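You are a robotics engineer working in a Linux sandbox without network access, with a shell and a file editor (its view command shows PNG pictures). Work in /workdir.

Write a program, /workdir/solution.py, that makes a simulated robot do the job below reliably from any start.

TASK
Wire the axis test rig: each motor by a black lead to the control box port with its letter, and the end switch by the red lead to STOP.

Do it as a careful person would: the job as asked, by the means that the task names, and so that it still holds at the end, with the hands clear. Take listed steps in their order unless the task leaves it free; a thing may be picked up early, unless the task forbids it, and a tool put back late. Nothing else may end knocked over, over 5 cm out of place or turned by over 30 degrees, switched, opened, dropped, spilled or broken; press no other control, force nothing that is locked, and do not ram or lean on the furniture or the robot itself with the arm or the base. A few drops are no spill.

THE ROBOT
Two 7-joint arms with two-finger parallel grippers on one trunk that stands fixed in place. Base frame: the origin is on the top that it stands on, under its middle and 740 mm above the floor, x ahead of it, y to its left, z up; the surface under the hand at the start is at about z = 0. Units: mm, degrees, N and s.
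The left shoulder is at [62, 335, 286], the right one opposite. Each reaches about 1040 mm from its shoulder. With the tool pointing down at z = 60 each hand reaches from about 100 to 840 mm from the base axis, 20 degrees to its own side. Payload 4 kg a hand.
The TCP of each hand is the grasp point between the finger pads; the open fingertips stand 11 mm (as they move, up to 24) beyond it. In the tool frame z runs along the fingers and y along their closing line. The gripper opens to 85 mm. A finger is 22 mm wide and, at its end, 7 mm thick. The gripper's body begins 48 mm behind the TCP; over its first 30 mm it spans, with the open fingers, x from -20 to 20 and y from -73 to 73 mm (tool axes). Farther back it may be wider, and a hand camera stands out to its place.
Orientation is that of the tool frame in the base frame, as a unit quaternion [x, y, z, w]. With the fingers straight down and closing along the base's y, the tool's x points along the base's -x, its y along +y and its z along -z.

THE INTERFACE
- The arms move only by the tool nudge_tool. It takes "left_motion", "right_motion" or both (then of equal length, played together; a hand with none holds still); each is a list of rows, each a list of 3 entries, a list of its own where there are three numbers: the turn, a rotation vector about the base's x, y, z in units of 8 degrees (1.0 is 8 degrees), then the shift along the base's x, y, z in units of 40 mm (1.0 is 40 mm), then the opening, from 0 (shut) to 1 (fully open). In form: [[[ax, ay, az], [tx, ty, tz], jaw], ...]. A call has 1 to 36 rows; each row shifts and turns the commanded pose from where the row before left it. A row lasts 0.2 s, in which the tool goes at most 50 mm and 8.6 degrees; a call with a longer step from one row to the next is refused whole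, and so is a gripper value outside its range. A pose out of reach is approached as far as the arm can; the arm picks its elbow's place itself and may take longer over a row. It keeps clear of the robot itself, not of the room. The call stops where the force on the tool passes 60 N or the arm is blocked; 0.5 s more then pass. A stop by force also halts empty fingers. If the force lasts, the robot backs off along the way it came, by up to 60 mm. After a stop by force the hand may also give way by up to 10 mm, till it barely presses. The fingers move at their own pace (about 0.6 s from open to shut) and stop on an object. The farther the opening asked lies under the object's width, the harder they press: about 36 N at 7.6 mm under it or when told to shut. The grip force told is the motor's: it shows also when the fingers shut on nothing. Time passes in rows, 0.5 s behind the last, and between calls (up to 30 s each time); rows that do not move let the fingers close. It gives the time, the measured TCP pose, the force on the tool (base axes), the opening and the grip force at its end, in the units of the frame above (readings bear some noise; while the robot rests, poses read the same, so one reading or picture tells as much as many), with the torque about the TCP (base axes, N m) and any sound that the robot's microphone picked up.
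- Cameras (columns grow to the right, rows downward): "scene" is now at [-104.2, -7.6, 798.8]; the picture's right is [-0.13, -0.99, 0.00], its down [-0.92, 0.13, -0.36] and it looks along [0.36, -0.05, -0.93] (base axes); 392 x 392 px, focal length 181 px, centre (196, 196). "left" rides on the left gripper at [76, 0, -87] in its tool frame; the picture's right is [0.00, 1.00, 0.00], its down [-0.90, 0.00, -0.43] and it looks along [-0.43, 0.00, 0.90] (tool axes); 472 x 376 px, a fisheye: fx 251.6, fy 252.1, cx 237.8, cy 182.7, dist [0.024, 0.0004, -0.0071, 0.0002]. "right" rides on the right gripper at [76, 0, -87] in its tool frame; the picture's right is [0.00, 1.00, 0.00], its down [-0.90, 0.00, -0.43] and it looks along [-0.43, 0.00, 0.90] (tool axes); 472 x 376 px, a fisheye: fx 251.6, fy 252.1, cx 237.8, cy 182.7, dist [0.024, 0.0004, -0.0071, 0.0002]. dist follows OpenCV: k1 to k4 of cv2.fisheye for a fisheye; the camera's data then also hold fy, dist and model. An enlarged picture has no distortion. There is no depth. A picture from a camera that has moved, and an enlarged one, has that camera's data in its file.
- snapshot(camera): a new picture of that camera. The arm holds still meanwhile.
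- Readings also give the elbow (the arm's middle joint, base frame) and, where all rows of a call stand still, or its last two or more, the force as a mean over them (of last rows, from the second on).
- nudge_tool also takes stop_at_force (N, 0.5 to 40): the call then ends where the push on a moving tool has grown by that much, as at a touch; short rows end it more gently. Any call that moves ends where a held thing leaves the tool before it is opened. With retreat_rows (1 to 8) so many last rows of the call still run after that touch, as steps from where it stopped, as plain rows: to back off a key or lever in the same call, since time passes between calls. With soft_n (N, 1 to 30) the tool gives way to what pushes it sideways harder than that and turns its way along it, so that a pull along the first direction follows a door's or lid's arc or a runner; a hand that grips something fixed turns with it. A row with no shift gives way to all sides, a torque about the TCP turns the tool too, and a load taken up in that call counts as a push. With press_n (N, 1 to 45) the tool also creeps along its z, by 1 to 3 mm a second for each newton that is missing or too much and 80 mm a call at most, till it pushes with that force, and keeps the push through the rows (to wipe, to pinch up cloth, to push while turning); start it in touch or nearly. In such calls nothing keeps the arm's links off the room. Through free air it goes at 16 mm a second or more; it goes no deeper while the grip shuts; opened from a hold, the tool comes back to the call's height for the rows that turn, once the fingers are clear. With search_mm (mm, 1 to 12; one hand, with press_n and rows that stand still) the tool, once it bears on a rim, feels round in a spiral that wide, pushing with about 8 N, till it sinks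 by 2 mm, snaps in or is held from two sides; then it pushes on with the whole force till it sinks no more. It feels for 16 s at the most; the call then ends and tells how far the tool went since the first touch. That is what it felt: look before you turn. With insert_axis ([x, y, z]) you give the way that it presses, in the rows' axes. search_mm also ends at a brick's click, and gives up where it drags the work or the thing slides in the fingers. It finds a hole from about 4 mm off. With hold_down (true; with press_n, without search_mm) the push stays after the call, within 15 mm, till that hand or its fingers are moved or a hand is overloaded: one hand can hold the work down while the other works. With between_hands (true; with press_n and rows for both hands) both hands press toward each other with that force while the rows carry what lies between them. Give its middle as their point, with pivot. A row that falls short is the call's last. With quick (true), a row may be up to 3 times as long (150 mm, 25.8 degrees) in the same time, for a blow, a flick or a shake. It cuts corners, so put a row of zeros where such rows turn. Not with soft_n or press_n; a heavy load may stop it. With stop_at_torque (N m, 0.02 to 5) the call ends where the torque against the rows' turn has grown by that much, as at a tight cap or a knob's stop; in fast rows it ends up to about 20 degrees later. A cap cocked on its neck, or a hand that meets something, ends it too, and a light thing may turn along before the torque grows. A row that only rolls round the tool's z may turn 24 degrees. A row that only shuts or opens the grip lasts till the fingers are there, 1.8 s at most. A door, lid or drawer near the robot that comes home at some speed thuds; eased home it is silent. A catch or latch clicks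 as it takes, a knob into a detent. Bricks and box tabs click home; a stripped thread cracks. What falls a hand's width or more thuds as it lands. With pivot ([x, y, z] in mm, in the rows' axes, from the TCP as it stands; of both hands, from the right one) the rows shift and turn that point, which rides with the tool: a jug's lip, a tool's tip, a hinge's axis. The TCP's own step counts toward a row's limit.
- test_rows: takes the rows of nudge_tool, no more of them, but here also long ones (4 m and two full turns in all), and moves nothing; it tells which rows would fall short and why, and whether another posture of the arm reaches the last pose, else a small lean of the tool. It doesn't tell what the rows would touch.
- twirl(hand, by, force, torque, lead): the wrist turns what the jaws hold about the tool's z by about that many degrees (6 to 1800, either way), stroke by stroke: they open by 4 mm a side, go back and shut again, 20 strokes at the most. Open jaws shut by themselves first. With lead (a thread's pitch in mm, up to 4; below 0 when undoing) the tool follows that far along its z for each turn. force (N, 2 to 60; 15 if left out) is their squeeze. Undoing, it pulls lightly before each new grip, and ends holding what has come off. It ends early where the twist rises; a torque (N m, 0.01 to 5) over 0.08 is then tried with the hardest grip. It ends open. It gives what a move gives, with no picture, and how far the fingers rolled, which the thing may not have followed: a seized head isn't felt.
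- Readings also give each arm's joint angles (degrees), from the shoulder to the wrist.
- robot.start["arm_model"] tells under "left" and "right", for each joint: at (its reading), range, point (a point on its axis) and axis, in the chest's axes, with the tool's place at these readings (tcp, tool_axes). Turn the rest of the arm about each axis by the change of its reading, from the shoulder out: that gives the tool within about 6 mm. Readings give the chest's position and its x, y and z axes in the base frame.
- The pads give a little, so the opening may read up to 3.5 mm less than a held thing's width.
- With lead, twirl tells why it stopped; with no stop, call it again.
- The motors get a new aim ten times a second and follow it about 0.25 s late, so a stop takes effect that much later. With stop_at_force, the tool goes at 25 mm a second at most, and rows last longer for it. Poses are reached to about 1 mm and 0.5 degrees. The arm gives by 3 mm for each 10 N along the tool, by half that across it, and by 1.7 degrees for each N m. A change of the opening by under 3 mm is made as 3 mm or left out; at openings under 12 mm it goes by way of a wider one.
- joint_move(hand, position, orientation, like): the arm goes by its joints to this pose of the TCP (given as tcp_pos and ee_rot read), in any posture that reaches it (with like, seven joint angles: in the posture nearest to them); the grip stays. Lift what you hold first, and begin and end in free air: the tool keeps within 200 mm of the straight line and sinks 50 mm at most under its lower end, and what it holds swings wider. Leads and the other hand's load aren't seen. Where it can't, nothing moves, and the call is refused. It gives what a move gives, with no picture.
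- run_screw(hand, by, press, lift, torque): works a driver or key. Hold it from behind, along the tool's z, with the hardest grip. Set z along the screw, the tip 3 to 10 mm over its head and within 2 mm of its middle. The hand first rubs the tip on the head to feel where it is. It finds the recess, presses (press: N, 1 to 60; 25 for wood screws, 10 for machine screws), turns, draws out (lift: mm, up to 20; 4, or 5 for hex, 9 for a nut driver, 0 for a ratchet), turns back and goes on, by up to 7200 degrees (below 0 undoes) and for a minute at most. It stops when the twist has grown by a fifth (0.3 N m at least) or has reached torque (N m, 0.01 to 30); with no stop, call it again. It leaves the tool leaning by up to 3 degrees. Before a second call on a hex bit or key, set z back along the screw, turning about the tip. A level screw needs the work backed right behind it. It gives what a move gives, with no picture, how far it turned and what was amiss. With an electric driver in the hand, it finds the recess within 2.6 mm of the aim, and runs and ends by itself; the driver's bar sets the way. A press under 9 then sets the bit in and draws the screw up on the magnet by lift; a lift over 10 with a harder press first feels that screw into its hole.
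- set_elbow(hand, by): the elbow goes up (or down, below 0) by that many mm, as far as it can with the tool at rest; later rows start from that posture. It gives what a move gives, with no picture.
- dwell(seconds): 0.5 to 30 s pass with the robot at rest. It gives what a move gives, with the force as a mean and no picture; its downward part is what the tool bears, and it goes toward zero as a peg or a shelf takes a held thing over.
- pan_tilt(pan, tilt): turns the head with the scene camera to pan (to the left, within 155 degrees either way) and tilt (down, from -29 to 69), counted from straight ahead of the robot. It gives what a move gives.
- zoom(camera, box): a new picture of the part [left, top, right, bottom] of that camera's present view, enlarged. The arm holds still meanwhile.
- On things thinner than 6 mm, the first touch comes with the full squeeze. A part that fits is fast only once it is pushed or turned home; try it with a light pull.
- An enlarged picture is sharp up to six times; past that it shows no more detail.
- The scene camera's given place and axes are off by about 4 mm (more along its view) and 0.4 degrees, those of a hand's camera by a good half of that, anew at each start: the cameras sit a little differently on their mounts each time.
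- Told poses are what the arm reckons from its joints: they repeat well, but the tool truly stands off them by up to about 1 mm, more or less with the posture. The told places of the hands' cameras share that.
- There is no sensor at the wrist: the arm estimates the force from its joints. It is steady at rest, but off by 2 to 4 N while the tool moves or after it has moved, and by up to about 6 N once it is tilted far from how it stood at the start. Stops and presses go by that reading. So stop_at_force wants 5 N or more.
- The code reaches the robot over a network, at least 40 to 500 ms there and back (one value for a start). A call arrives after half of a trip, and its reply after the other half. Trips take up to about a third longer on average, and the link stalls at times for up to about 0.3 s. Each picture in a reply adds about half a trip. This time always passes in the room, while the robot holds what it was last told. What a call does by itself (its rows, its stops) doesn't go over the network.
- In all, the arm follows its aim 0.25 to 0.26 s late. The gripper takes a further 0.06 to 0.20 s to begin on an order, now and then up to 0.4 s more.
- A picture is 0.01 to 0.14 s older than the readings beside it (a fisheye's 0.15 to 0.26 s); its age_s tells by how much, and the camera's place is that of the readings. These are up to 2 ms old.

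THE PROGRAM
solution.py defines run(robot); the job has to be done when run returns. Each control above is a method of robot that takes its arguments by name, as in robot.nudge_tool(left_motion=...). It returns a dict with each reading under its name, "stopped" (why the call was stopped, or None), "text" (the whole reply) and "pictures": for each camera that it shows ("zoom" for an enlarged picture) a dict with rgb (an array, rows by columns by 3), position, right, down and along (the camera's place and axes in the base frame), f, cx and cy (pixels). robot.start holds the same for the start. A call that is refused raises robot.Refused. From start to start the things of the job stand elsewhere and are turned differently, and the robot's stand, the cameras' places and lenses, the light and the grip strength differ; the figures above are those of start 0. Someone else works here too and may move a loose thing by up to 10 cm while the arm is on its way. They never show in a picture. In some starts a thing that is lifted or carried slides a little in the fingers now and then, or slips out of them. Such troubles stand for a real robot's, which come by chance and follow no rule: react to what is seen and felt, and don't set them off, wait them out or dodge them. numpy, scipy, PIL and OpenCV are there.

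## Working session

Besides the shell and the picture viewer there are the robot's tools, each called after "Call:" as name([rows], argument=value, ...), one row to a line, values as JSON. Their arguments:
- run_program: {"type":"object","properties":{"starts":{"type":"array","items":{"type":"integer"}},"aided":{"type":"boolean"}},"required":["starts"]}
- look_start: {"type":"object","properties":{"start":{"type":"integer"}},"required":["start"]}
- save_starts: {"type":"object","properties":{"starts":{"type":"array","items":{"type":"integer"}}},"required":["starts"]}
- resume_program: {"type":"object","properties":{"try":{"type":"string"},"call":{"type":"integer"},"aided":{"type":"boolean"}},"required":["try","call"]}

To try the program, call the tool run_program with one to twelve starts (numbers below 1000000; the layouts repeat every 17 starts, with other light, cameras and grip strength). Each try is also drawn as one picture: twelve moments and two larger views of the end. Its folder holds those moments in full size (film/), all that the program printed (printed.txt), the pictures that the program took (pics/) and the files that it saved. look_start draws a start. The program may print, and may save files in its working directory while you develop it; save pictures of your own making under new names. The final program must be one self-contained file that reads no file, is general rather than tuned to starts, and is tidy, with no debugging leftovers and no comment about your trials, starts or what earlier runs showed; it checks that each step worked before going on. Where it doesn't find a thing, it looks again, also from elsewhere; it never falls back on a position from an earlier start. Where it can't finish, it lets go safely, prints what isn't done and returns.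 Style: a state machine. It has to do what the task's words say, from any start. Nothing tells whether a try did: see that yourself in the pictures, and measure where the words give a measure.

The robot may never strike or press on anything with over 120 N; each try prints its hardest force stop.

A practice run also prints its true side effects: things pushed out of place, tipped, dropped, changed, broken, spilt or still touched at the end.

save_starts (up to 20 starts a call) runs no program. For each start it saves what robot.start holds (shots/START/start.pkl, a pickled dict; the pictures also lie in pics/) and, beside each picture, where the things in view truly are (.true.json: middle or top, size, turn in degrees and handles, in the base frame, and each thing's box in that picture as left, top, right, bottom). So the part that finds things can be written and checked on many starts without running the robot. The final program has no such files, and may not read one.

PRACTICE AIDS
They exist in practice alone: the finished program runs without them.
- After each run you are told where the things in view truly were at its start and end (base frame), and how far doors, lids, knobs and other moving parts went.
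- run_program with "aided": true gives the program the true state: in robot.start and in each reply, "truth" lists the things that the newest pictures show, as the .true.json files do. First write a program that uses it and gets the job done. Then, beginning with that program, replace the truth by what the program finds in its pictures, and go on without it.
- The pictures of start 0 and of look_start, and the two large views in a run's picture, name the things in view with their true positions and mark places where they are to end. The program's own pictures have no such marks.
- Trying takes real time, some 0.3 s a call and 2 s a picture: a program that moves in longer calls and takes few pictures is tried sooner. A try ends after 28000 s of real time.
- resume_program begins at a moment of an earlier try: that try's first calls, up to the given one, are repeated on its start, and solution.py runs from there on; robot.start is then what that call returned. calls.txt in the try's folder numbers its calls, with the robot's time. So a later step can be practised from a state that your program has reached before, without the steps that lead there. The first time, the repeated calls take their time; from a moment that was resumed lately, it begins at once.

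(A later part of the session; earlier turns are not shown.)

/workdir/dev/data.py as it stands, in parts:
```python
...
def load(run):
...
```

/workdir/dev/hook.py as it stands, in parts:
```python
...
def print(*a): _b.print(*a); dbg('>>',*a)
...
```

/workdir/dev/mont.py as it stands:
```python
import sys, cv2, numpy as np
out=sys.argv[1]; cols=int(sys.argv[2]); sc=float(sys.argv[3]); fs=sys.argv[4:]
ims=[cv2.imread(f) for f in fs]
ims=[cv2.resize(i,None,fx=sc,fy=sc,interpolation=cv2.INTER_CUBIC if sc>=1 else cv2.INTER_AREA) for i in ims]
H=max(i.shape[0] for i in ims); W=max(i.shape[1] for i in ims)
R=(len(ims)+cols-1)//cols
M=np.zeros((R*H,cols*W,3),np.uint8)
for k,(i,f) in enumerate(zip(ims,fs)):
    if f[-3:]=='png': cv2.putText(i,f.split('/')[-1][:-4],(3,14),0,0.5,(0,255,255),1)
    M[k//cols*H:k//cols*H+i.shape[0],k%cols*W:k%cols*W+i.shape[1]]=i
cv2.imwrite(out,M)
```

```bash
cd /workdir; cat src/70_job.py dev/hook.py; cat dev/build.sh dev/probe.sh dev/s1.py dev/dv.sh dev/data.py
```

```text
# ---------------------------------------------------------------- the job

MOST_SETBACKS = 5
PUSHES = (15, 25, 35, 45)  # N, tried in turn until a plug snaps home


class Job:
    """The state machine: each state is a method that returns the next one."""

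    def __init__(self, robot):
        self.robot = robot
        self.mover = Mover(robot)
        self.eyes = Eyes(robot, self.mover)
        self.rig = self.table = self.planner = None
        self.pairs = []  # ports with the sockets that they are to be wired to
        self.target = self.anchor = None  # the socket to fill, and where the lead's other end is seated
        self.pick = self.grip = None
        self.landing = None  # where the far plug of the lead in work was laid
        self.shunned = []  # places where picking went wrong
        self.setbacks = 0

    def run(self):
        state = self.find_rig
        while state:
            dbg("STATE", state.__name__)
            try:
                state = state()
            except (Setback, self.robot.Refused) as why:
                print(f"{state.__name__}: {why}")
                self.setbacks += 1
                state = self.recover if self.setbacks <= MOST_SETBACKS + 2 else None
        undone = sum(not socket.filled for pair in self.pairs for socket in pair)
        print("All leads are wired." if self.pairs and not undone else
              f"Not done: {undone} plugs are not in their sockets." if self.pairs else
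              "Not done: the rig and its letters could not be made out.")

    # -- looking

    def overview(self):
        for hand in HANDS:
            self.mover.park(hand)
        return [self.eyes.take("scene", tile, 240) for tile in TILES]

    def look_from(self, hand, target, radius, distance, yaw, lean):
        """A hand's picture of a place, from as near to that direction as the arm can get; or None."""
        changes = np.array(list(itertools.product((0, 50), (0, -25, 25), (0, -15, 15), (0, -15, 15))))
        poses = np.array([view_pose(target, *(change + [distance, yaw, lean, 0])) for change in changes])
        try:
            self.mover.go_to_one(hand, poses[:, None], -np.abs(changes) @ (1 / np.array([200, 100, 50, 60])))
        except Setback:
            return None
        return self.eyes.take(hand, target, radius)

    def closer_overview(self):
        """Pictures of the table by the hands, which see behind what hides things from the head."""
        pictures = []
        for hand, spots in (("left", TILES[1:3] + TILES[5:]), ("right", TILES[:1] + TILES[3:5])):
            for spot in spots:
                spot = spot * [1, 0.7, 1] + [60, 0, 0]
                pictures.append(self.look_from(hand, spot, 260, 400, 0, 15))
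            self.mover.park(hand)
        return [picture for picture in pictures if picture]

    def find_rig(self):
        """Finds the rig, measures its sockets from all round and reads the letters."""
        for look in (self.overview, self.closer_overview):
            T, red_port = find_box(look())
            if T is not None:
                break
        else:
            raise Setback("the control box is not to be seen")
        rig = Rig(T, red_port)
        self.mover.things = [rig.body]
        middle = apply(T, (0, 0, 55))
        pictures = [self.eyes.take("scene", middle, 170)]
        for hand in HANDS:
            for yaw, lean in ((90, 20), (0, -5), (270, 20), (180, 0)):
                pictures.append(self.look_from(hand, middle, 150, 230, yaw + 10 * self.setbacks, lean))
            self.mover.park(hand)
        pictures = [picture for picture in pictures if picture]
        if self.rig:
            self.rig.pose = T
            self.rig.calibrate(pictures, {}, 12)
            return self.look_over
        if not (rig.calibrate(pictures, self.eyes.fixes, 18) and rig.find_parts(pictures)
                and rig.calibrate(pictures, self.eyes.fixes, 4)):
            raise Setback("the rig's sockets are not all to be seen")
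        self.pairs = rig.pairs(pictures)
        if not self.pairs:
            raise Setback("the letters are not legible")
        self.rig = rig
        dbg("RIG", rig.pose[:3, 3], [(a.spot, b.spot) for a, b in self.pairs], self.eyes.fixes)
        return self.survey

    def survey(self):
        """Looks over the table and chooses the next socket."""
        pictures = self.overview()
        T, _ = find_box(pictures)
        dbg("BOX", T is not None and ((T - self.rig.pose)[:2, 3], turn_between(T, self.rig.pose)[2]))
        if T is not None and not self.rig.stands_at(T):
            return self.find_rig
        return self.look_over(pictures)

    def look_over(self, pictures=None):
        pictures = pictures or self.overview()
        self.mover.things = [self.rig.body]
        self.table = Table(pictures, self.rig, self.mover)
        open_pairs = [pair for pair in self.pairs if not all(socket.filled for socket in pair)]
        if not open_pairs:
            return None
        pair = max(open_pairs, key=lambda pair: any(socket.filled for socket in pair))
        self.target, other = sorted(pair, key=lambda socket: socket.filled)
        self.anchor = apply(self.rig.at(other), (BODY + BOOT + 10) * UP) if other.filled else None
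        socket = self.rig.at(self.target)
        drops = [(0, None)] if other.filled else self.table.drops(socket)
        self.planner = Planner(self.mover, socket, self.anchor, drops)
        dbg("TARGET", self.target.spot, drops)
        return self.choose

    def candidates(self):
        """The loose plugs that would do for the target."""
        colour = self.target.colour
        plugs = self.table.plugs(colour)
        dbg("PLUGS", [(p.middle[:2].round().tolist(), round(float(p.score), 2)) for p in plugs])
        loose = sum(not socket.filled and socket.colour == colour for pair in self.pairs for socket in pair)
        plugs = plugs[:loose + len(self.shunned)]
        if self.anchor is None:
            return plugs
        plugs = [plug for plug in plugs if norm(plug.middle - self.anchor) < 330]
        return sorted(plugs, key=lambda plug: norm(plug.middle - self.landing))[:1]

    def choose(self):
        """Chooses a plug, a hand and a grasp."""
        plugs = self.candidates()
        for by_front in (True, False):
            picks = [self.planner.pick(hand, set_down(plug, plug.middle + UP), by_front, 1.3)
                     for plug in plugs for hand in HANDS]
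            picks = [pick for pick in picks if pick]
            if picks:
                self.pick = max(picks, key=lambda pick: (
                    pick.worth + 4 * pick.plug.score - self.table.crowding(pick.plug)
                    - sum(norm(pick.plug.middle - place) < 15 for place in self.shunned)))
                dbg("PICK", self.pick.hand, self.pick.plug.middle, self.pick.worth, by_front)
                return self.measure
        raise Setback(f"no {self.target.colour} plug is to be had")

    # -- picking

    def measure(self):
        """Looks at the chosen plug from two sides and puts the hand over it."""
        mover, hand, plug = self.mover, self.pick.hand, self.pick.plug
        self.shunned.append(plug.middle)
        over = pick_path(self.pick.grasp, self.anchor)[0]
        mover.reach(hand, over, self.pick.posture)
        pictures = [self.eyes.take(hand, plug.middle, 55)]
        shifts = np.array([100 * heading(a) + rise * UP for a in range(0, 360, 30) for rise in (20, 60)])
        sides = np.array([blend(over, moved(over, shift), 3) for shift in shifts])
        _, ease = mover.trace(hand, np.repeat(mover.joints(hand), len(sides), 0), sides)
        sight = unit((sides[:, -1] @ CAMERA_IN_TOOL)[:, :3, 3] - plug.middle)
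        worth = np.minimum(ease, 0.4) + sight[:, 2] - 2 * sight @ unit(pictures[0].eye - plug.middle)
        worth += np.abs(shifts @ over[:3, 1]) / 500 - np.maximum(shifts @ over[:3, 0], 0) / 100
        mover.follow(hand, sides[np.argmax(worth + 9 * (ease > 0))])
        pictures.append(self.eyes.take(hand, plug.middle, 55))
        mover.follow(hand, [over])
        spotted = [spot_plug(picture, plug) for picture in pictures]
        if None in spotted:
            raise Setback("the plug is not where it was seen")
        plug = measure_plug(pictures, spotted)
        dbg("FIT lying", plug.score, plug.pose[:3].T); show(pictures, plug)
        if plug.score < 0.55:
            raise Setback("the plug's outline is unclear")
        self.pick = (self.pick.by_front and self.planner.pick(hand, plug, True, 1.3)
                     or self.planner.pick(hand, plug, False, 1.3))
        if not self.pick:
            raise Setback("the plug lies awkwardly for this hand")
        return self.pick_up

    def pick_up(self):
        mover, hand, plug = self.mover, self.pick.hand, self.pick.plug
        path = pick_path(self.pick.grasp, self.anchor)
        mover.reach(hand, path[0], self.pick.posture)
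        if not mover.in_reach(hand, route(path)):
            raise Setback("the arm can't get down to the plug")
        pictures = [self.eyes.take(hand, plug.middle, 40)]
        fresh = fit_plug(pictures, plug.colour, plug.pose, (0.5, 3, 3, 1, 1, 1), 5)
        dbg("FIT again", fresh.score, fresh.middle - plug.middle); show(pictures, fresh)
        if fresh.score < 0.5:
            raise Setback("the plug has been moved")
        grasp = moved(self.pick.grasp, (fresh.middle - plug.middle) * [1, 1, 0])
        grip = lying_grip(hand, fresh, grasp)
        mover.set_jaw(hand, WIDE[plug.colour] + 12)
        mover.follow(hand, [grasp @ step((0, 0, -18))], speed=25)
        if not mover.feel(hand, grasp, 10) and norm((mover.tool(hand) - grasp)[:3, 3]) > 2.5:
            raise Setback("the fingers came down on something")
        mover.set_jaw(hand, 0)
        grip.roll = 90 * (mover.width(hand) < (WIDE[plug.colour] + THICK) / 2 + 0.3)
        if abs(mover.width(hand) - grip.width - 0.3) > 1.5:
            raise Setback(f"the fingers closed to {mover.width(hand)} mm, not on the plug alone")
        self.grip = grip
        self.shunned.pop()
        mover.follow(hand, path[2:], speed=25)
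        self.check_grip()
        return self.present if self.pick.by_front else self.lay_down

    def check_grip(self):
        if abs(self.mover.width(self.grip.hand) - self.grip.width) > 2.5:
            self.grip = None
            raise Setback("the plug slipped out of the fingers")

    def lay_down(self):
        """Lays the held plug on a free part of the table."""
        mover, hand = self.mover, self.grip.hand
        options = self.table.lay_corners(self.grip, mover.aim[hand], self.anchor)
        paths = np.array([sketch(corners, (12, 2, 3, 1)) for _, corners in options])
        _, ease = mover.trace(hand, np.repeat(mover.joints(hand), len(paths), 0), paths)
        worth = ease + [worth for worth, _ in options] + cord_worth(paths, self.grip.frame, self.anchor)
        for k in np.argsort(-worth + 99 * (ease <= 0))[:min(5, np.sum(ease > 0))]:
            corners = options[k][1]
            if mover.in_reach(hand, route(corners)):
                mover.follow(hand, route(corners[:-1]), speed=30)
                mover.feel(hand, corners[-1], 8)
                self.landing = (corners[-1] @ self.grip.frame)[:3, 3]
                self.let_go(hand)
                return self.survey
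        raise Setback("there is no place to lay the plug")

    def let_go(self, hand):
        """Opens the fingers a little and draws them straight back."""
        self.grip = None
        self.mover.set_jaw(hand, max(self.mover.width(hand), 28))
        self.mover.follow(hand, [self.mover.aim[hand] @ step((0, 0, -60))], speed=20)

    # -- handing over

    def present(self):
        """Holds the plug out and brings the other hand behind it."""
        mover, giver, taker = self.mover, self.grip.hand, OTHER[self.grip.hand]
        for _, _, way, posture in self.planner.meetings(self.grip, mover.joints(giver), mover.aim[giver][None]):
            if mover.in_reach(giver, way):
                mover.follow(giver, way, speed=30)
                self.check_grip()
                mover.set_jaw(taker, 38)
                mover.reach(taker, way[-1] @ self.grip.frame @ TAKEN @ BACKED, posture)
                return self.hand_over
        raise Setback("the hands can't meet")

    def see_held(self, cameras, doubt):
        """Measures how the plug sits in the fingers, as the first camera has it."""
        self.check_grip()
        grip = self.grip
        self.mover.rest()
        tool = self.mover.tool(grip.hand)
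        pictures = [self.eyes.take(camera, apply(tool @ grip.plug, (0, 0, -6)), 35) for camera in cameras]
        spread = np.array([doubt, 2, doubt, 3, 5 * doubt, 3])[[1, 0, 2, 4, 3, 5] if grip.roll else range(6)]
        fit = fit_held(pictures, grip.colour, tool @ grip.plug, spread)
        change = inv(grip.plug) @ inv(tool) @ fit.pose
        dbg("FIT held", cameras, fit.score, change[:3, 3], turn_between(np.eye(4), change)); show(pictures, fit)
        if fit.score > 0.45:
            grip.frame = inv(tool) @ fit.pose @ step(turn=(0, 0, -grip.roll))
        return fit.score > 0.45

    def hand_over(self):
        mover, grip = self.mover, self.grip
        giver, taker = grip.hand, OTHER[grip.hand]
        if not self.see_held((taker, giver), 8):
            raise Setback("the plug is not to be made out in the fingers")
        covered = -apply(inv(grip.frame), [(-11, 0, FINGERTIP), (-11, 0, FINGERTIP - 16)])[:, 2].min()
        if covered > 11.5 or not -0.6 < grip.frame[2, 2] < 0.25:
            raise Setback("the plug has slid too far in the fingers")
        held = mover.tool(giver) @ grip.frame
        closing = mover.tool(giver)[:3, 1]
        behind = max(covered, 4) + 2.5 + FINGERTIP
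        take = pose(held[:3, 3], held[:3, 2], np.cross(closing, held[:3, 2])) @ step((0, 0, -behind))
        mover.follow(taker, [take @ BACKED, take @ step((0, 0, -15))], speed=20)
        if not mover.feel(taker, take, 10):
            raise Setback("the hands touched")
        mover.set_jaw(taker, 0)
        if abs(mover.width(taker) - mover.width(giver)) > 1.5:
            raise Setback(f"the fingers closed to {mover.width(taker)} mm, not on the plug alone")
        aslant = pose((0, 0, 0), heading(0) - 0.9 * UP, UP)
        resting = moved(aslant, UP * (4 - apply(aslant, (0, 0, behind + TONGUE))[2]))
        self.grip = Grip(taker, grip.colour, inv(take) @ held, grip.roll, resting)
        mover.set_jaw(giver, 34)
        mover.follow(giver, [mover.aim[giver] @ step((20, 0, -40))], speed=20)
        if not self.see_held((taker, giver), 3):
            raise Setback("the plug is not to be made out in the fingers")
        mover.follow(giver, [mover.aim[giver] @ step((0, 0, -40))])
        mover.park(giver)
        return self.carry

    # -- plugging in

    def carry(self):
        mover, hand = self.mover, self.grip.hand
        for way in self.planner.carries(hand, mover.aim[hand], self.grip.plug)[:6]:
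            if mover.in_reach(hand, np.concatenate([way, moved(way[-1:], -HOVER * UP)])):
                mover.follow(hand, way, speed=25)
                if self.anchor is None:
                    self.landing = way[np.argmin(np.abs(way[:, 2, 3] - TOUCH)), :3, 3] * [1, 1, 0]
                return self.aim_plug
        raise Setback("the arm can't take the plug to the socket")

    def aim_plug(self):
        """Lines the plug up with the slot, as the hand's own camera sees both."""
        hand = self.grip.hand
        if not self.see_held((hand,), 1):
            raise Setback("the plug is not to be made out in the fingers")
        socket = self.rig.at(self.target)
        picture = self.eyes.take(hand, socket[:3, 3], 40)
        pixel = find_slot(picture, socket, self.target.colour, 11)
        show([picture])
        if pixel is not None:
            ray = picture.ray(pixel)
            found = picture.eye + ray * (socket[2, 3] - picture.eye[2]) / ray[2]
            dbg("SLOT", found - socket[:3, 3])
            socket[:3, 3] = found
        hover = min(hover_poses(socket, self.grip.plug), key=lambda T: norm(turn_between(T, self.mover.aim[hand])))
        self.seat = moved(hover, -HOVER * UP)
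        return self.insert

    def insert(self):
        mover, hand = self.mover, self.grip.hand
        for search in ({}, {"search_mm": 4}):
            start = moved(self.seat, (TONGUE + 4) * UP)
            mover.follow(hand, [start], speed=10)
            mover.settle(hand, start)
            mover.rest()
            idle = mover.force(hand)[2]
            mover.feel(hand, self.seat, 6)
            snapped = False
            for push in PUSHES[3 * bool(search):]:
                mover.send(hand, [[[0, 0, 0], [0, 0, 0], 0]] * 10, press_n=push, insert_axis=[0, 0, -1], **search)
                snapped = "snap" in mover.now["text"]
                height = mover.tool(hand)[2, 3] - self.seat[2, 3]
                dbg("PUSH", push, height, snapped)
                if snapped or height < 1:
                    break
            for _ in range(4):
                load = mover.force(hand)[2] - idle
                if load > 5:
                    mover.send(hand, [[[0, 0, 0], [0, 0, 0.3 * load / 40], 0]])
            mover.aim[hand] = mover.tool(hand)
            if height < 3:
                return self.release
        mover.follow(hand, [moved(self.seat, HOVER * UP)], speed=10)
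        raise Setback("the plug did not go in")

    def release(self):
        hand = self.grip.hand
        self.target.filled = True
        self.let_go(hand)
        picture = self.eyes.take(hand, self.rig.at(self.target)[:3, 3] + 10 * UP, 50)
        show([picture])
        self.mover.back_off(hand)
        self.shunned.clear()
        return self.survey

    def recover(self):
        """Gets the hands free after a setback; a plug that is still held is laid down."""
        mover = self.mover
        if self.grip and mover.width(self.grip.hand) < THICK - 3:
            self.grip = None
        grip = self.grip
        for hand in HANDS:
            if mover.jaw[hand] < 1 and not (grip and grip.hand == hand):
                self.let_go(hand)
                self.grip = grip
                mover.park(hand)
        if grip:
            return self.lay_down
        if self.setbacks > MOST_SETBACKS:
            return None
        return self.survey if self.rig else self.find_rig


def run(robot):
    Job(robot).run()

# ======== development hook (not part of the final program)
import builtins as _b
_dbg=open('debug.txt','w',buffering=1)
def dbg(*a): _b.print(*a,file=_dbg)
def print(*a): _b.print(*a); dbg('>>',*a)
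import pickle as _pickle, time as _time, traceback as _tb
class _Rec:
    def __init__(s, robot):
        s._r=robot; s.Refused=robot.Refused; s.start=robot.start; s.log=[]; s.n=0; s.truth=robot.start.get('truth')
    def __getattr__(s, name):
        def call(**k):
            s.n+=1; t0=_time.process_time()
            try: r=getattr(s._r,name)(**k)
            except s.Refused as e:
                s.log.append((name,k,str(e))); dbg(f'  #{s.n} {name} REFUSED {e}'); raise
            s.log.append((name,k,r)); s.truth=r.get('truth',s.truth)
            h='left' if 'left_motion' in k or k.get('hand')=='left' else 'right'
            if name=='test_rows': dbg(f'  #{s.n} test {h} {r["text"][:170]}')
            elif 'time' in r:
                ex=[l[:150] for l in r['text'].split('\n') if not l.startswith(('left_','right_','chest','head','time')) and 'allow a turn' not in l]
                o={a:b for a,b in k.items() if a in('press_n','search_mm','stop_at_force')}
                dbg(f"  #{s.n} {name[:5]} {h[0]} {o or ''} t{r['time']} p{r[h+'_tcp_pos']} F{r[h+'_force']} w{r[h+'_gripper_width']} q{[round(x) for x in r[h+'_joint angles']]} {ex or ''}")
            else: dbg(f"  #{s.n} {name} {k.get('camera')}")
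            return r
        return call
_shown=[]
def show(pictures,plug=None):
    for p in pictures:
        im=np.clip(p.rgb,0,255).astype(np.uint8).copy()
        if plug is not None:
            try:
                for u in p.project(outline(p,plug.pose,plug.colour)[0]): cv2.circle(im,tuple(np.round(u*16).astype(int)),22,(0,255,0),-1,cv2.LINE_AA,4)
            except Exception: pass
        im=cv2.resize(im,(280,280),interpolation=cv2.INTER_AREA)
        cv2.putText(im,f'{_REC[0].n} {p.camera[0]} '+(f'{plug.score:.2f}' if plug else ''),(2,14),0,.5,(255,255,0),1)
        cv2.imwrite(f'v{len(_shown):03d}.jpg',im[...,::-1]); _shown.append(1)
_REC=[None]
_fits=[]
def _spy(name):
    fn=globals()[name]
    def call(*a):
        r=fn(*a)
        ps=[dict(camera=p.camera,rgb=p.rgb.astype(np.uint8),pose=p.pose,f=p.f,middle=p.middle,fingers=p.fingers) for p in a[0]]
        _fits.append((name,_REC[0].n,ps,[x if not isinstance(x,list) else [(q.colour,q.pose,q.score) for q in x] for x in a[1:]],(r.colour,r.pose,r.score),_REC[0].truth))
        return r
    globals()[name]=call
for _n in ('fit_held','measure_plug'): _spy(_n)
_run=run
def run(robot):
    np.set_printoptions(precision=1,suppress=True,linewidth=200)
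    rec=_Rec(robot); t0=_time.process_time(); _REC[0]=rec
    try: _run(rec)
    except BaseException: print(_tb.format_exc())
    finally:
        _pickle.dump((robot.start,rec.log),open('log.pkl','wb')); _pickle.dump(_fits,open('fits.pkl','wb'))
        print('cpu',round(_time.process_time()-t0,1),'calls',rec.n)
#!/bin/bash
cd /workdir; cat src/*.py dev/hook.py > solution.py; python -c "import solution" && rm -f debug.txt
#!/bin/bash
# probe.sh run file : build a solution for resume_program that runs the given snippet with job ready
cd /workdir
python - "$1" "$2" <<'P'
import pickle,sys,glob
start,log=pickle.load(open(f'runs/{sys.argv[1]}/log.pkl','rb'))
lens={c:{k:(v if k!='rgb' else None) for k,v in p.items() if k in('position','right','down','along','f','cx','cy','model','dist','rgb')} for c,p in start['pictures'].items()}
lens={c:{k:(list(map(float,v)) if hasattr(v,'__len__') and not isinstance(v,str) else v) for k,v in p.items()} for c,p in lens.items()}
src=''.join(open(f).read() for f in sorted(glob.glob('src/*.py')))
src+=f'''
_ARM={start['arm_model']!r}
_LENS={lens!r}
def run(robot):
    robot.start['arm_model']=_ARM
    for c in _LENS: _LENS[c]['rgb']=np.zeros((392,392,3) if c=='scene' else (376,472,3))
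    robot.start['pictures']=_LENS
    job=Job(robot); mover=job.mover; eyes=job.eyes
    for h in HANDS: mover.jaw[h]=min(1,mover.width(h)/85) if mover.now[h+'_gripper_force']<10 else 0
    probe(job,mover,eyes)
'''+open(sys.argv[2]).read()+open('dev/hook.py').read()
open('solution.py','w').write(src)
P
def probe(job,mover,eyes):
    def look(yaws):
        p=mover.tool('left')[:3,3]
        for yaw in yaws:
            T=view_pose(p,170,yaw,62)
            try: mover.go_to_one('right',np.array([view_pose(p,170,yaw+d,l) for d in (0,-15,15) for l in (70,55,45)])[:,None],-np.arange(9)*.1)
            except Setback as e: print(e); continue
            eyes.take('right',p,90)
        eyes.take('scene',p,90)
    look([270,200])
    mover.park('right')
    mover.follow('left',[moved(mover.aim['left'],60*UP)],speed=10)
    look([270,200])
#!/bin/bash
# dv.sh run [first] [last] : montage of debug views
cd /workdir; f=(runs/$1/v*.jpg); a=${2:-0}; n=${3:-42}; python dev/mont.py dev/a.png 7 1 "${f[@]:$a:$n}"
import pickle, glob, time, sys
exec(''.join(open(f).read() for f in sorted(glob.glob('/workdir/src/*.py'))))
np.set_printoptions(precision=2,suppress=True,linewidth=200)
class FakeMover(Mover):
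    def __init__(s, now): s.now=now
def load(run):
    start,log=pickle.load(open(f'/workdir/runs/{run}/log.pkl','rb'))
    fixes={c:np.eye(4) for c in('scene','left','right')}
    pics=[]; now=start
    for n,(name,k,r) in enumerate(log,1):
        if isinstance(r,str): continue
        if 'left_tcp_pos' in r: now=r
        if name=='zoom':
            m=FakeMover(now); p=Picture(k['camera'],r['pictures']['zoom'],fixes,m); p.raw=r['pictures']['zoom']
            p.n=n; p.truth=r.get('truth'); p.m=m; p.box=k['box']
            pics.append(p)
    return start,pics,fixes
def save(path,img,sc=1):
    img=np.clip(img,0,255).astype(np.uint8)
    if img.ndim==3: img=img[...,::-1]
    cv2.imwrite(path,cv2.resize(img,None,fx=sc,fy=sc,interpolation=cv2.INTER_CUBIC) if sc!=1 else img)
def tile(ims,cols):
    ims=[i if i.ndim==3 else np.dstack([i]*3) for i in ims]
    H=max(i.shape[0] for i in ims)+2; W=max(i.shape[1] for i in ims)+2
    M=np.zeros(((len(ims)+cols-1)//cols*H,cols*W,3),np.float32)
    for k,i in enumerate(ims): M[k//cols*H:k//cols*H+i.shape[0],k%cols*W:k%cols*W+i.shape[1]]=i
    return M
def overlay(p,plug,sc=1):
    im=np.clip(p.rgb,0,255).astype(np.uint8).copy()
    pts,n=outline(p,plug.pose,plug.colour)
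    for u in p.project(pts): cv2.circle(im,tuple(np.round(u*16).astype(int)),20,(0,255,0),-1,cv2.LINE_AA,4)
    a=p.project(apply(plug.pose,[[0,0,-29],[0,0,8]]))
    for u in a: cv2.circle(im,tuple(np.round(u*16).astype(int)),40,(0,120,255),-1,cv2.LINE_AA,4)
    c=p.project(plug.middle); r=int(p.f*26/norm(plug.middle-p.eye))
    im=cv2.resize(cv2.getRectSubPix(im,(2*r,2*r),tuple(map(float,c))),(int(200*sc),)*2,interpolation=cv2.INTER_AREA)
    cv2.putText(im,f'{p.n} {plug.score:.2f}',(2,12),0,.45,(255,255,0),1)
    return im
def load_fits(run,name='fit_held'):
    out=[]
    for nm,n,ps,args,res,truth in pickle.load(open(f'/workdir/runs/{run}/fits.pkl','rb')):
        if nm!=name: continue
        pics=[]
        for d in ps:
            p=Picture.__new__(Picture); p.camera=d['camera']; p.fixes={p.camera:np.eye(4)}; p.rgb=d['rgb'].astype(np.float32); p.told=d['pose']; p.f=d['f']; p.middle=d['middle']; p.fingers=d['fingers']; p.n=n; pics.append(p)
        out.append((n,pics,args,Plug(*res),truth))
    return out
def true_plug(truth,plug):
    c=apply(plug.pose,(0,0,-10.5)); ts=[t for t in truth if t['name'].endswith('plug')]
    return min(ts,key=lambda t:norm(t['centre']-c)) if ts else None
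def wire(p,colour,roll,T,size=270,label=''):
    c=p.project(apply(T,(0,0,-9))); r=p.f*19/norm(apply(T,(0,0,-9))-p.eye); s=size/2/r
    M=np.array([[s,0,size/2-s*c[0]],[0,s,size/2-s*c[1]]])
    im=cv2.warpAffine((np.sqrt(np.clip(p.rgb,0,255)/255)*255).astype(np.uint8),M,(size,size),flags=cv2.INTER_CUBIC)
    sh=HeldShape(colour,roll); spots,along,out,radius,weight,side=sh.lines
    eye=apply(inv(T),p.eye); normal=unit(np.cross(along,spots-eye))
    points=spots+radius*normal*np.clip((normal*out).sum(-1,keepdims=True),-1,1)
    points[...,2:]+=0.5*(norm(out,axis=1,keepdims=True)==1)*np.sign(eye[...,2:]-spots[:,2:])
    hid=np.any([hidden_by(*so,eye,spots+(radius+.15)*out) for so in sh.solids],axis=0)
    for u in p.project(apply(T,points[~hid])): cv2.circle(im,tuple(np.round((M@np.r_[u,1])*16).astype(int)),18,(0,255,0),-1,cv2.LINE_AA,4)
    cv2.putText(im,label,(2,12),0,.45,(255,255,0),1)
    return im
def calibrated(run):
    start,pics,fixes=load(run)
    T,k=find_box(pics[:6]); rig=Rig(T,k); P=[pics[6]]
    for p in pics[7:]:
        if p.camera=='scene': break
        P.append(p)
    ok=rig.calibrate(P,fixes,18) and rig.find_parts(P) and rig.calibrate(P,fixes,4)
    return start,pics,fixes,rig,ok
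```

```bash
cd /workdir; ls runs | tail -20; ls runs/015_start5 | head -20; ls shots; cat dev/t9.py; ls dev
```

```text
011_start0
011_start1
011_start13
011_start4
012_start10
012_start2
012_start3
012_start5
012_start7
012_start9
013_start9
014_start4
014_start7
015_start10
015_start13
015_start3
015_start4
015_start5
015_start7
016_start5
calls.txt
debug.txt
film
film.png
fits.pkl
log.pkl
pics
printed.txt
solution.py
v000.jpg
v001.jpg
v002.jpg
v003.jpg
v004.jpg
v005.jpg
v006.jpg
v007.jpg
v008.jpg
v009.jpg
v010.jpg
0
1
10
11
12
13
14
15
16
2
3
4
5
6
7
8
9
exec(open('/workdir/dev/data.py').read())
import multiprocessing as mp
for a in sys.argv[1:]: exec(a)
cv2.setNumThreads(1)
def tools(run):
    start,log=pickle.load(open(f'/workdir/runs/{run}/log.pkl','rb')); now=start; out={}
    for n,(name,k,r) in enumerate(log,1):
        if not isinstance(r,str) and 'left_tcp_pos' in r: now=r
        out[n]={h:FakeMover(now).tool(h) for h in HANDS}
    return out
def work(s):
    run=f'015_start{s}'; F=load_fits(run); TT=tools(run); res=[]; ims=[]; fx=pickle.load(open(f'dev/fix_015_{s}.pkl','rb'))[0]
    for k in range(len(F)):
        if len(F[k][1])!=1: continue
        trip=[]
        for j,(n,ps,a,r,t) in enumerate(F[k-2:k+1]):
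            roll=90*(a[2][0]==2 and a[2][1]!=2); g=a[1]@step(turn=(0,0,-roll))
            taker=ps[0].camera
            for p in ps: p.told=TT[n][p.camera]@CAMERA_IN_TOOL@fx[p.camera]
            if j==2: g=TT[n][taker]@trip[1]
            sp=[(8,2,8,3,40,3),(3,2,3,3,15,3),(4,1,4,2,20,2)][j]
            T,sc=fit_held(ps,a[0],roll,g,np.array(sp,float))
            if j==2: sh=fit_held(ps,a[0],roll,g,np.array((.3,.3,.3,.5,.5,.5)))[1]
            trip.append(inv(TT[n][taker])@T); trip_sc=sc
            if j==0: c0=inv(g)@T; T0=T; s0=sc
            if j==0: first=(ps,a[0],roll)
            if j==1: c1=inv(T0)@T; s1=sc; sb=fit_held(*first,T,np.array((1.5,1.5,1.5,2,4,2)))[1]
            if roll: ims+=[wire(p,a[0],roll,T,330,f'{s}:{n} {sc:.2f}') for p in ps]
        c2=inv(trip[1])@trip[2]
        res.append((s,n,roll,s0,sb,s1,sc,sh,*[v for c in (c0,c1,c2) for v in (c[0,3],c[2,3],turn_between(np.eye(4),c)[1])]))
    return res,ims
if __name__=='__main__':
    with mp.Pool(2) as P: out=P.map(work,[3,10,4,7,5,13],1)
    R=np.array([r for o in out for r in o[0]])
    for r in R: print('%2d %3d %2d  %.2f(%.2f) %.2f %.2f(%.2f) | %4.1f %4.1f %5.1f | %4.1f %4.1f %5.1f | %4.1f %4.1f %5.1f'%tuple(r))
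    print('median abs',np.median(np.abs(R[:,8:]),0),'mean',R[:,8:].mean(0))
    save('dev/a.png',tile([i for o in out for i in o[1]],5))
a.png
arm5.json
b.png
build.sh
cache_011_start0.pkl
cache_011_start1.pkl
cache_011_start13.pkl
cache_011_start4.pkl
cache_012_start10.pkl
cache_012_start2.pkl
cache_012_start3.pkl
cache_012_start5.pkl
cache_012_start7.pkl
cache_012_start9.pkl
collect1.py
collect2.py
collect3.py
data.py
dv.sh
fit2.py
fix_015_10.pkl
fix_015_13.pkl
fix_015_3.pkl
fix_015_4.pkl
fix_015_5.pkl
fix_015_7.pkl
geo.py
hook.py
lib0.py
lib1.py
m1.py
mont.py
mont0.png
mont1.png
p1.py
probe.sh
s1.py
t1.py
t10.py
t11.py
t12.py
t2.py
t3.py
t4.py
t5.py
t6.py
t7.py
t8.py
t9.py
v1.py
v2.py
v3.py
v4.py
v5.py
v6.py
```

View /workdir/start0/pics/000_scene.png

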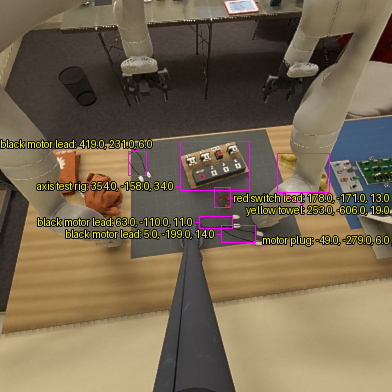

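View /workdir/runs/015_start4/film.png

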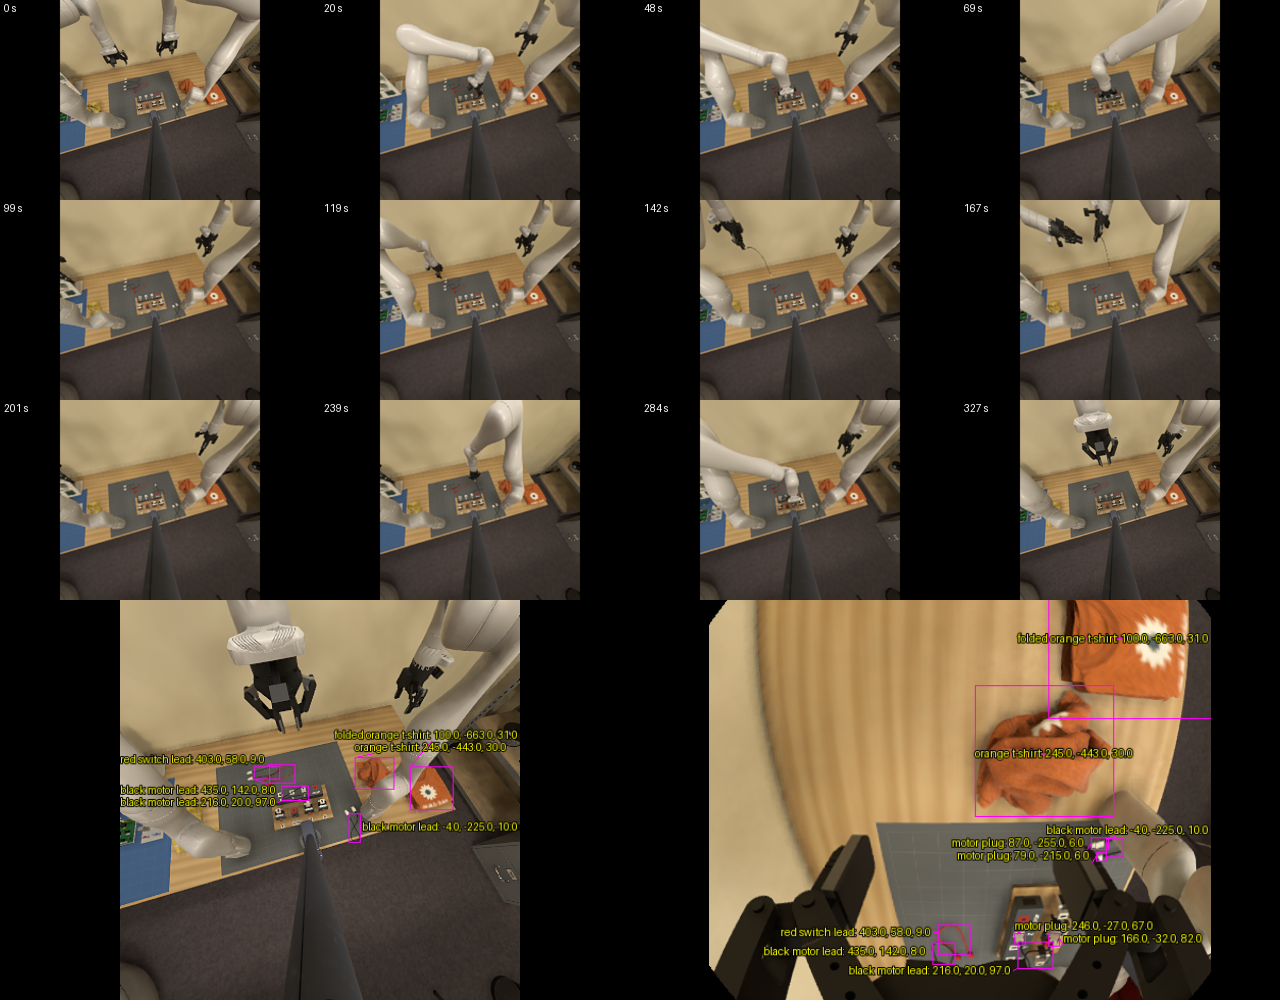

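```bash
cd /workdir; for s in 3 4 5 7 10 13; do echo == $s; cat runs/015_start$s/printed.txt | cut -c1-200; done; grep -n "PUSH\|SLOT" runs/015_start*/debug.txt | cut -c1-120 | head -120
```

```text
== 3
pick_up: the fingers closed to 19.2 mm, not on the plug alone
pick_up: the fingers closed to 19.2 mm, not on the plug alone
pick_up: the fingers closed to 18.7 mm, not on the plug alone
pick_up: the fingers closed to 18.5 mm, not on the plug alone
measure: the plug is not where it was seen
measure: the plug is not where it was seen
Not done: 3 plugs are not in their sockets.
cpu 88.1 calls 536
== 4
release: the left arm did not arrive (out of reach)
recover: the left arm did not arrive (out of reach)
recover: the left arm did not arrive (out of reach)
recover: the left arm did not arrive (out of reach)
recover: the left arm did not arrive (out of reach)
recover: the left arm did not arrive (out of reach)
recover: the left arm did not arrive (out of reach)
recover: the left arm did not arrive (out of reach)
Not done: 6 plugs are not in their sockets.
cpu 27.6 calls 190
== 5
release: the left arm did not arrive (out of reach)
recover: the left arm did not arrive (out of reach)
recover: the left arm did not arrive (out of reach)
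recover: the left arm did not arrive (out of reach)
recover: the left arm did not arrive (out of reach)
recover: the left arm did not arrive (out of reach)
recover: the left arm did not arrive (out of reach)
recover: the left arm did not arrive (out of reach)
Not done: 6 plugs are not in their sockets.
cpu 25.0 calls 191
== 7
pick_up: the fingers came down on something
hand_over: the fingers closed to 23.7 mm, not on the plug alone
measure: the plug is not where it was seen
measure: the plug is not where it was seen
measure: the plug is not where it was seen
measure: the plug is not where it was seen
Not done: 5 plugs are not in their sockets.
cpu 77.0 calls 512
== 10
pick_up: the fingers closed to 19.2 mm, not on the plug alone
hand_over: the left arm did not arrive (out of reach)
recover: the left arm did not arrive (out of reach)
recover: the left arm did not arrive (out of reach)
recover: the left arm did not arrive (out of reach)
recover: the left arm did not arrive (out of reach)
recover: the left arm did not arrive (out of reach)
recover: the left arm did not arrive (out of reach)
Not done: 3 plugs are not in their sockets.
cpu 71.4 calls 468
== 13
release: the left arm did not arrive (out of reach)
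recover: the left arm did not arrive (out of reach)
recover: the left arm did not arrive (out of reach)
recover: the left arm did not arrive (out of reach)
recover: the left arm did not arrive (out of reach)
recover: the left arm did not arrive (out of reach)
recover: the left arm did not arrive (out of reach)
recover: the left arm did not arrive (out of reach)
Not done: 6 plugs are not in their sockets.
cpu 28.7 calls 190
runs/015_start10/debug.txt:132:SLOT [-0.1 -0.2  0. ]
runs/015_start10/debug.txt:140:PUSH 15 5.058676377978912 False
runs/015_start10/debug.txt:142:PUSH 25 0.9586763779789038 False
runs/015_start10/debug.txt:223:SLOT [ 0.5 -0.6  0. ]
runs/015_start10/debug.txt:231:PUSH 15 4.728803584982543 False
runs/015_start10/debug.txt:233:PUSH 25 2.5288035849825405 False
runs/015_start10/debug.txt:235:PUSH 35 1.5288035849825405 False
runs/015_start10/debug.txt:237:PUSH 45 1.328803584982552 False
runs/015_start10/debug.txt:318:SLOT [-0.1 -0.3  0. ]
runs/015_start10/debug.txt:326:PUSH 15 7.058623801777699 False
runs/015_start10/debug.txt:328:PUSH 25 6.858623801777696 False
runs/015_start10/debug.txt:330:PUSH 35 2.458623801777705 False
runs/015_start10/debug.txt:332:PUSH 45 -5.741376198222298 False
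runs/015_start10/debug.txt:460:SLOT [-0.6  0.1 -0. ]
runs/015_start10/debug.txt:466:PUSH 15 5.902225524432978 False
runs/015_start10/debug.txt:468:PUSH 25 5.802225524432984 False
runs/015_start10/debug.txt:470:PUSH 35 5.702225524432976 False
runs/015_start10/debug.txt:472:PUSH 45 -2.3977744755670187 True
runs/015_start10/debug.txt:553:SLOT [-0.2  0.6  0. ]
runs/015_start10/debug.txt:561:PUSH 15 0.04350764707670862 True
runs/015_start13/debug.txt:128:SLOT [ 0.4  0.2 -0. ]
runs/015_start13/debug.txt:136:PUSH 15 7.950682309486609 False
runs/015_start13/debug.txt:138:PUSH 25 0.45068230948660926 True
runs/015_start13/debug.txt:220:SLOT [-0.9 -0.  -0. ]
runs/015_start13/debug.txt:228:PUSH 15 7.081902244156623 False
runs/015_start13/debug.txt:230:PUSH 25 6.981902244156629 False
runs/015_start13/debug.txt:232:PUSH 35 6.681902244156618 False
runs/015_start13/debug.txt:234:PUSH 45 -3.218097755843374 False
runs/015_start3/debug.txt:131:SLOT [ 0.2  0.6 -0. ]
runs/015_start3/debug.txt:139:PUSH 15 7.464459042429468 False
runs/015_start3/debug.txt:141:PUSH 25 1.2644590424294648 True
runs/015_start3/debug.txt:399:SLOT [-0.1 -0.5 -0. ]
runs/015_start3/debug.txt:406:PUSH 15 6.937561747126082 False
runs/015_start3/debug.txt:408:PUSH 25 6.837561747126074 False
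runs/015_start3/debug.txt:410:PUSH 35 6.837561747126074 False
runs/015_start3/debug.txt:412:PUSH 45 5.73756174712608 False
runs/015_start3/debug.txt:421:PUSH 45 1.4375617471260824 False
runs/015_start3/debug.txt:502:SLOT [ 0.2  0.4 -0. ]
runs/015_start3/debug.txt:508:PUSH 15 8.875256056885362 False
runs/015_start3/debug.txt:510:PUSH 25 5.8752560568853625 False
runs/015_start3/debug.txt:512:PUSH 35 1.0752560568853653 True
runs/015_start3/debug.txt:594:SLOT [0.6 0.6 0. ]
runs/015_start3/debug.txt:602:PUSH 15 4.974794382015688 False
runs/015_start3/debug.txt:604:PUSH 25 0.3747943820156934 True
runs/015_start3/debug.txt:687:SLOT [0.7 0.1 0. ]
runs/015_start3/debug.txt:693:PUSH 15 3.0440764594087284 False
runs/015_start3/debug.txt:695:PUSH 25 1.0440764594087284 True
runs/015_start4/debug.txt:132:SLOT [0.  0.5 0. ]
runs/015_start4/debug.txt:138:PUSH 15 -0.5663913804317247 True
runs/015_start4/debug.txt:219:SLOT [-0.8  0.3 -0. ]
runs/015_start4/debug.txt:227:PUSH 15 7.24511000702006 False
runs/015_start4/debug.txt:229:PUSH 25 7.145110007020065 False
runs/015_start4/debug.txt:231:PUSH 35 6.445110007020062 False
runs/015_start4/debug.txt:233:PUSH 45 -9.954889992979943 False
runs/015_start5/debug.txt:130:SLOT [0.2 0.7 0. ]
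runs/015_start5/debug.txt:136:PUSH 15 4.139468528085615 False
runs/015_start5/debug.txt:138:PUSH 25 -0.9605314719143934 True
runs/015_start5/debug.txt:220:SLOT [-0.3  0.2  0. ]
runs/015_start5/debug.txt:228:PUSH 15 4.980199969772926 False
runs/015_start5/debug.txt:230:PUSH 25 -0.3198000302270714 True
runs/015_start7/debug.txt:132:SLOT [-0.2 -0.1  0. ]
runs/015_start7/debug.txt:139:PUSH 15 10.377050874484837 False
runs/015_start7/debug.txt:141:PUSH 25 9.07705087448484 False
runs/015_start7/debug.txt:143:PUSH 35 0.5770508744848399 False
runs/015_start7/debug.txt:435:SLOT [-0.1  0.3  0. ]
runs/015_start7/debug.txt:443:PUSH 15 0.09085633775677593 True
runs/015_start7/debug.txt:525:SLOT [-0.3 -0.5  0. ]
runs/015_start7/debug.txt:533:PUSH 15 6.930742045450614 False
runs/015_start7/debug.txt:535:PUSH 25 4.33074204545062 False
runs/015_start7/debug.txt:537:PUSH 35 3.0307420454506087 False
runs/015_start7/debug.txt:539:PUSH 45 -9.269257954549389 True
```

```bash
cd /workdir; grep -h "out of reach\|fell short\|short" runs/01[45]_start*/debug.txt | grep nudge | sed 's/.*q\[[^]]*\]//' | sort | uniq -c | sort -rn | head; grep -h nudge runs/01[2345]_start*/debug.txt | sed 's/.*q\[[^]]*\]//' | sed 's/[0-9.]\+/N/g' | sort | uniq -c | sort -rn | head -30; grep -n "STATE pick_up\|>>\|FIT lying" runs/015_start3/debug.txt | cut -c1-120
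```

```text
      4  ['left hand out of reach, approached as far as the arm can: row 1 (row 1: joint 6 at its end (1 is at the shoulder); short by 17.0 mm and 0.0 degrees)']
      3  ['left hand out of reach, approached as far as the arm can: row 1 (row 1: joint 6 at its end (1 is at the shoulder); short by 12.0 mm and 0.0 degrees)']
      1  ['left hand out of reach, approached as far as the arm can: row 2 (row 2: joint 6 at its end (1 is at the shoulder); short by 7.0 mm and 1.0 degrees)']
      1  ['left hand out of reach, approached as far as the arm can: row 2 (row 2: joint 6 at its end (1 is at the shoulder); short by 12.0 mm and 0.0 degrees)']
      1  ['left hand out of reach, approached as far as the arm can: row 1 (row 1: joint 6 at its end (1 is at the shoulder); short by 30.0 mm and 2.0 degrees)']
      1  ['left hand out of reach, approached as far as the arm can: row 1 (row 1: joint 6 at its end (1 is at the shoulder); short by 14.0 mm and 0.0 degrees)']
   1112  
     17  ["stopped in row N (right hand): the force on the tool changed by as much as was asked; the commanded pose now lies on the row's line, as far along as t"]
     13  ['heard: snap']
     11  ['left hand out of reach, approached as far as the arm can: row N (row N: joint N at its end (N is at the shoulder); short by N mm and N degrees)']
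      7  ["stopped in row N (left hand): the force on the tool changed by as much as was asked; the commanded pose now lies on the row's line, as far along as th"]
      1  ['the left tool went since the first touch: [-N, -N, -N]', 'stopped in row N (left hand): it sank and bears again, or is held from two sides; the commanded pose is now the measured one']
83:FIT lying 0.9726027397260274 [[  0.    0.    1. ]
87:STATE pick_up
175:FIT lying 0.9861111111111112 [[  -0.1   -0.7    0.7]
179:STATE pick_up
190:>> pick_up: the fingers closed to 19.2 mm, not on the plug alone
219:FIT lying 0.9726027397260274 [[  -0.1   -0.7    0.7]
223:STATE pick_up
234:>> pick_up: the fingers closed to 19.2 mm, not on the plug alone
263:FIT lying 0.9583333333333334 [[  -0.1   -0.7    0.7]
267:STATE pick_up
278:>> pick_up: the fingers closed to 18.7 mm, not on the plug alone
307:FIT lying 0.9722222222222222 [[  -0.1   -0.8    0.6]
311:STATE pick_up
322:>> pick_up: the fingers closed to 18.5 mm, not on the plug alone
351:FIT lying 0.9859154929577465 [[  -0.1   -0.8    0.6]
355:STATE pick_up
453:FIT lying 0.974025974025974 [[ -0.    0.    1. ]
457:STATE pick_up
547:FIT lying 0.9615384615384616 [[  0.   -0.2   1. ]
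551:STATE pick_up
638:FIT lying 0.9722222222222222 [[ -0.    0.    1. ]
642:STATE pick_up
727:>> measure: the plug is not where it was seen
753:>> measure: the plug is not where it was seen
755:>> Not done: 3 plugs are not in their sockets.
756:>> cpu 88.1 calls 536
```

```bash
cd /workdir; dev/dv.sh 015_start3 7 35; python - <<'P'
import pickle,glob,numpy as np
for f in sorted(glob.glob('/workdir/runs/01[1-5]*/log.pkl')):
    start,log=pickle.load(open(f,'rb'))
    last={}
    for n,(name,k,r) in enumerate([('s',{},start)]+log):
        if isinstance(r,str) or not r.get('truth'): continue
        for t in r['truth']:
            if t['name']=='axis test rig':
                c=np.array(t['centre']); 
                if 'r' in last and np.linalg.norm(c-last['r'])>2: print(f.split('/')[-2],n,last['r'],c)
                last['r']=c
P
```

```text
015_start5 177 [189.  51.  34.] [208.  35.  89.]
015_start5 178 [208.  35.  89.] [211.  37.  89.]
015_start5 179 [211.  37.  89.] [221.  49. 145.]
015_start5 180 [221.  49. 145.] [219.  45. 145.]
015_start5 181 [219.  45. 145.] [225.  42. 204.]
015_start5 182 [225.  42. 204.] [226.  44. 204.]
015_start5 183 [226.  44. 204.] [225.  42. 264.]
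015_start5 185 [225.  41. 265.] [224.  44. 325.]
015_start5 187 [225.  45. 324.] [230.  45. 382.]
015_start5 188 [230.  45. 382.] [227.  42. 382.]
015_start5 191 [228.  43. 382.] [225.  40. 383.]
```

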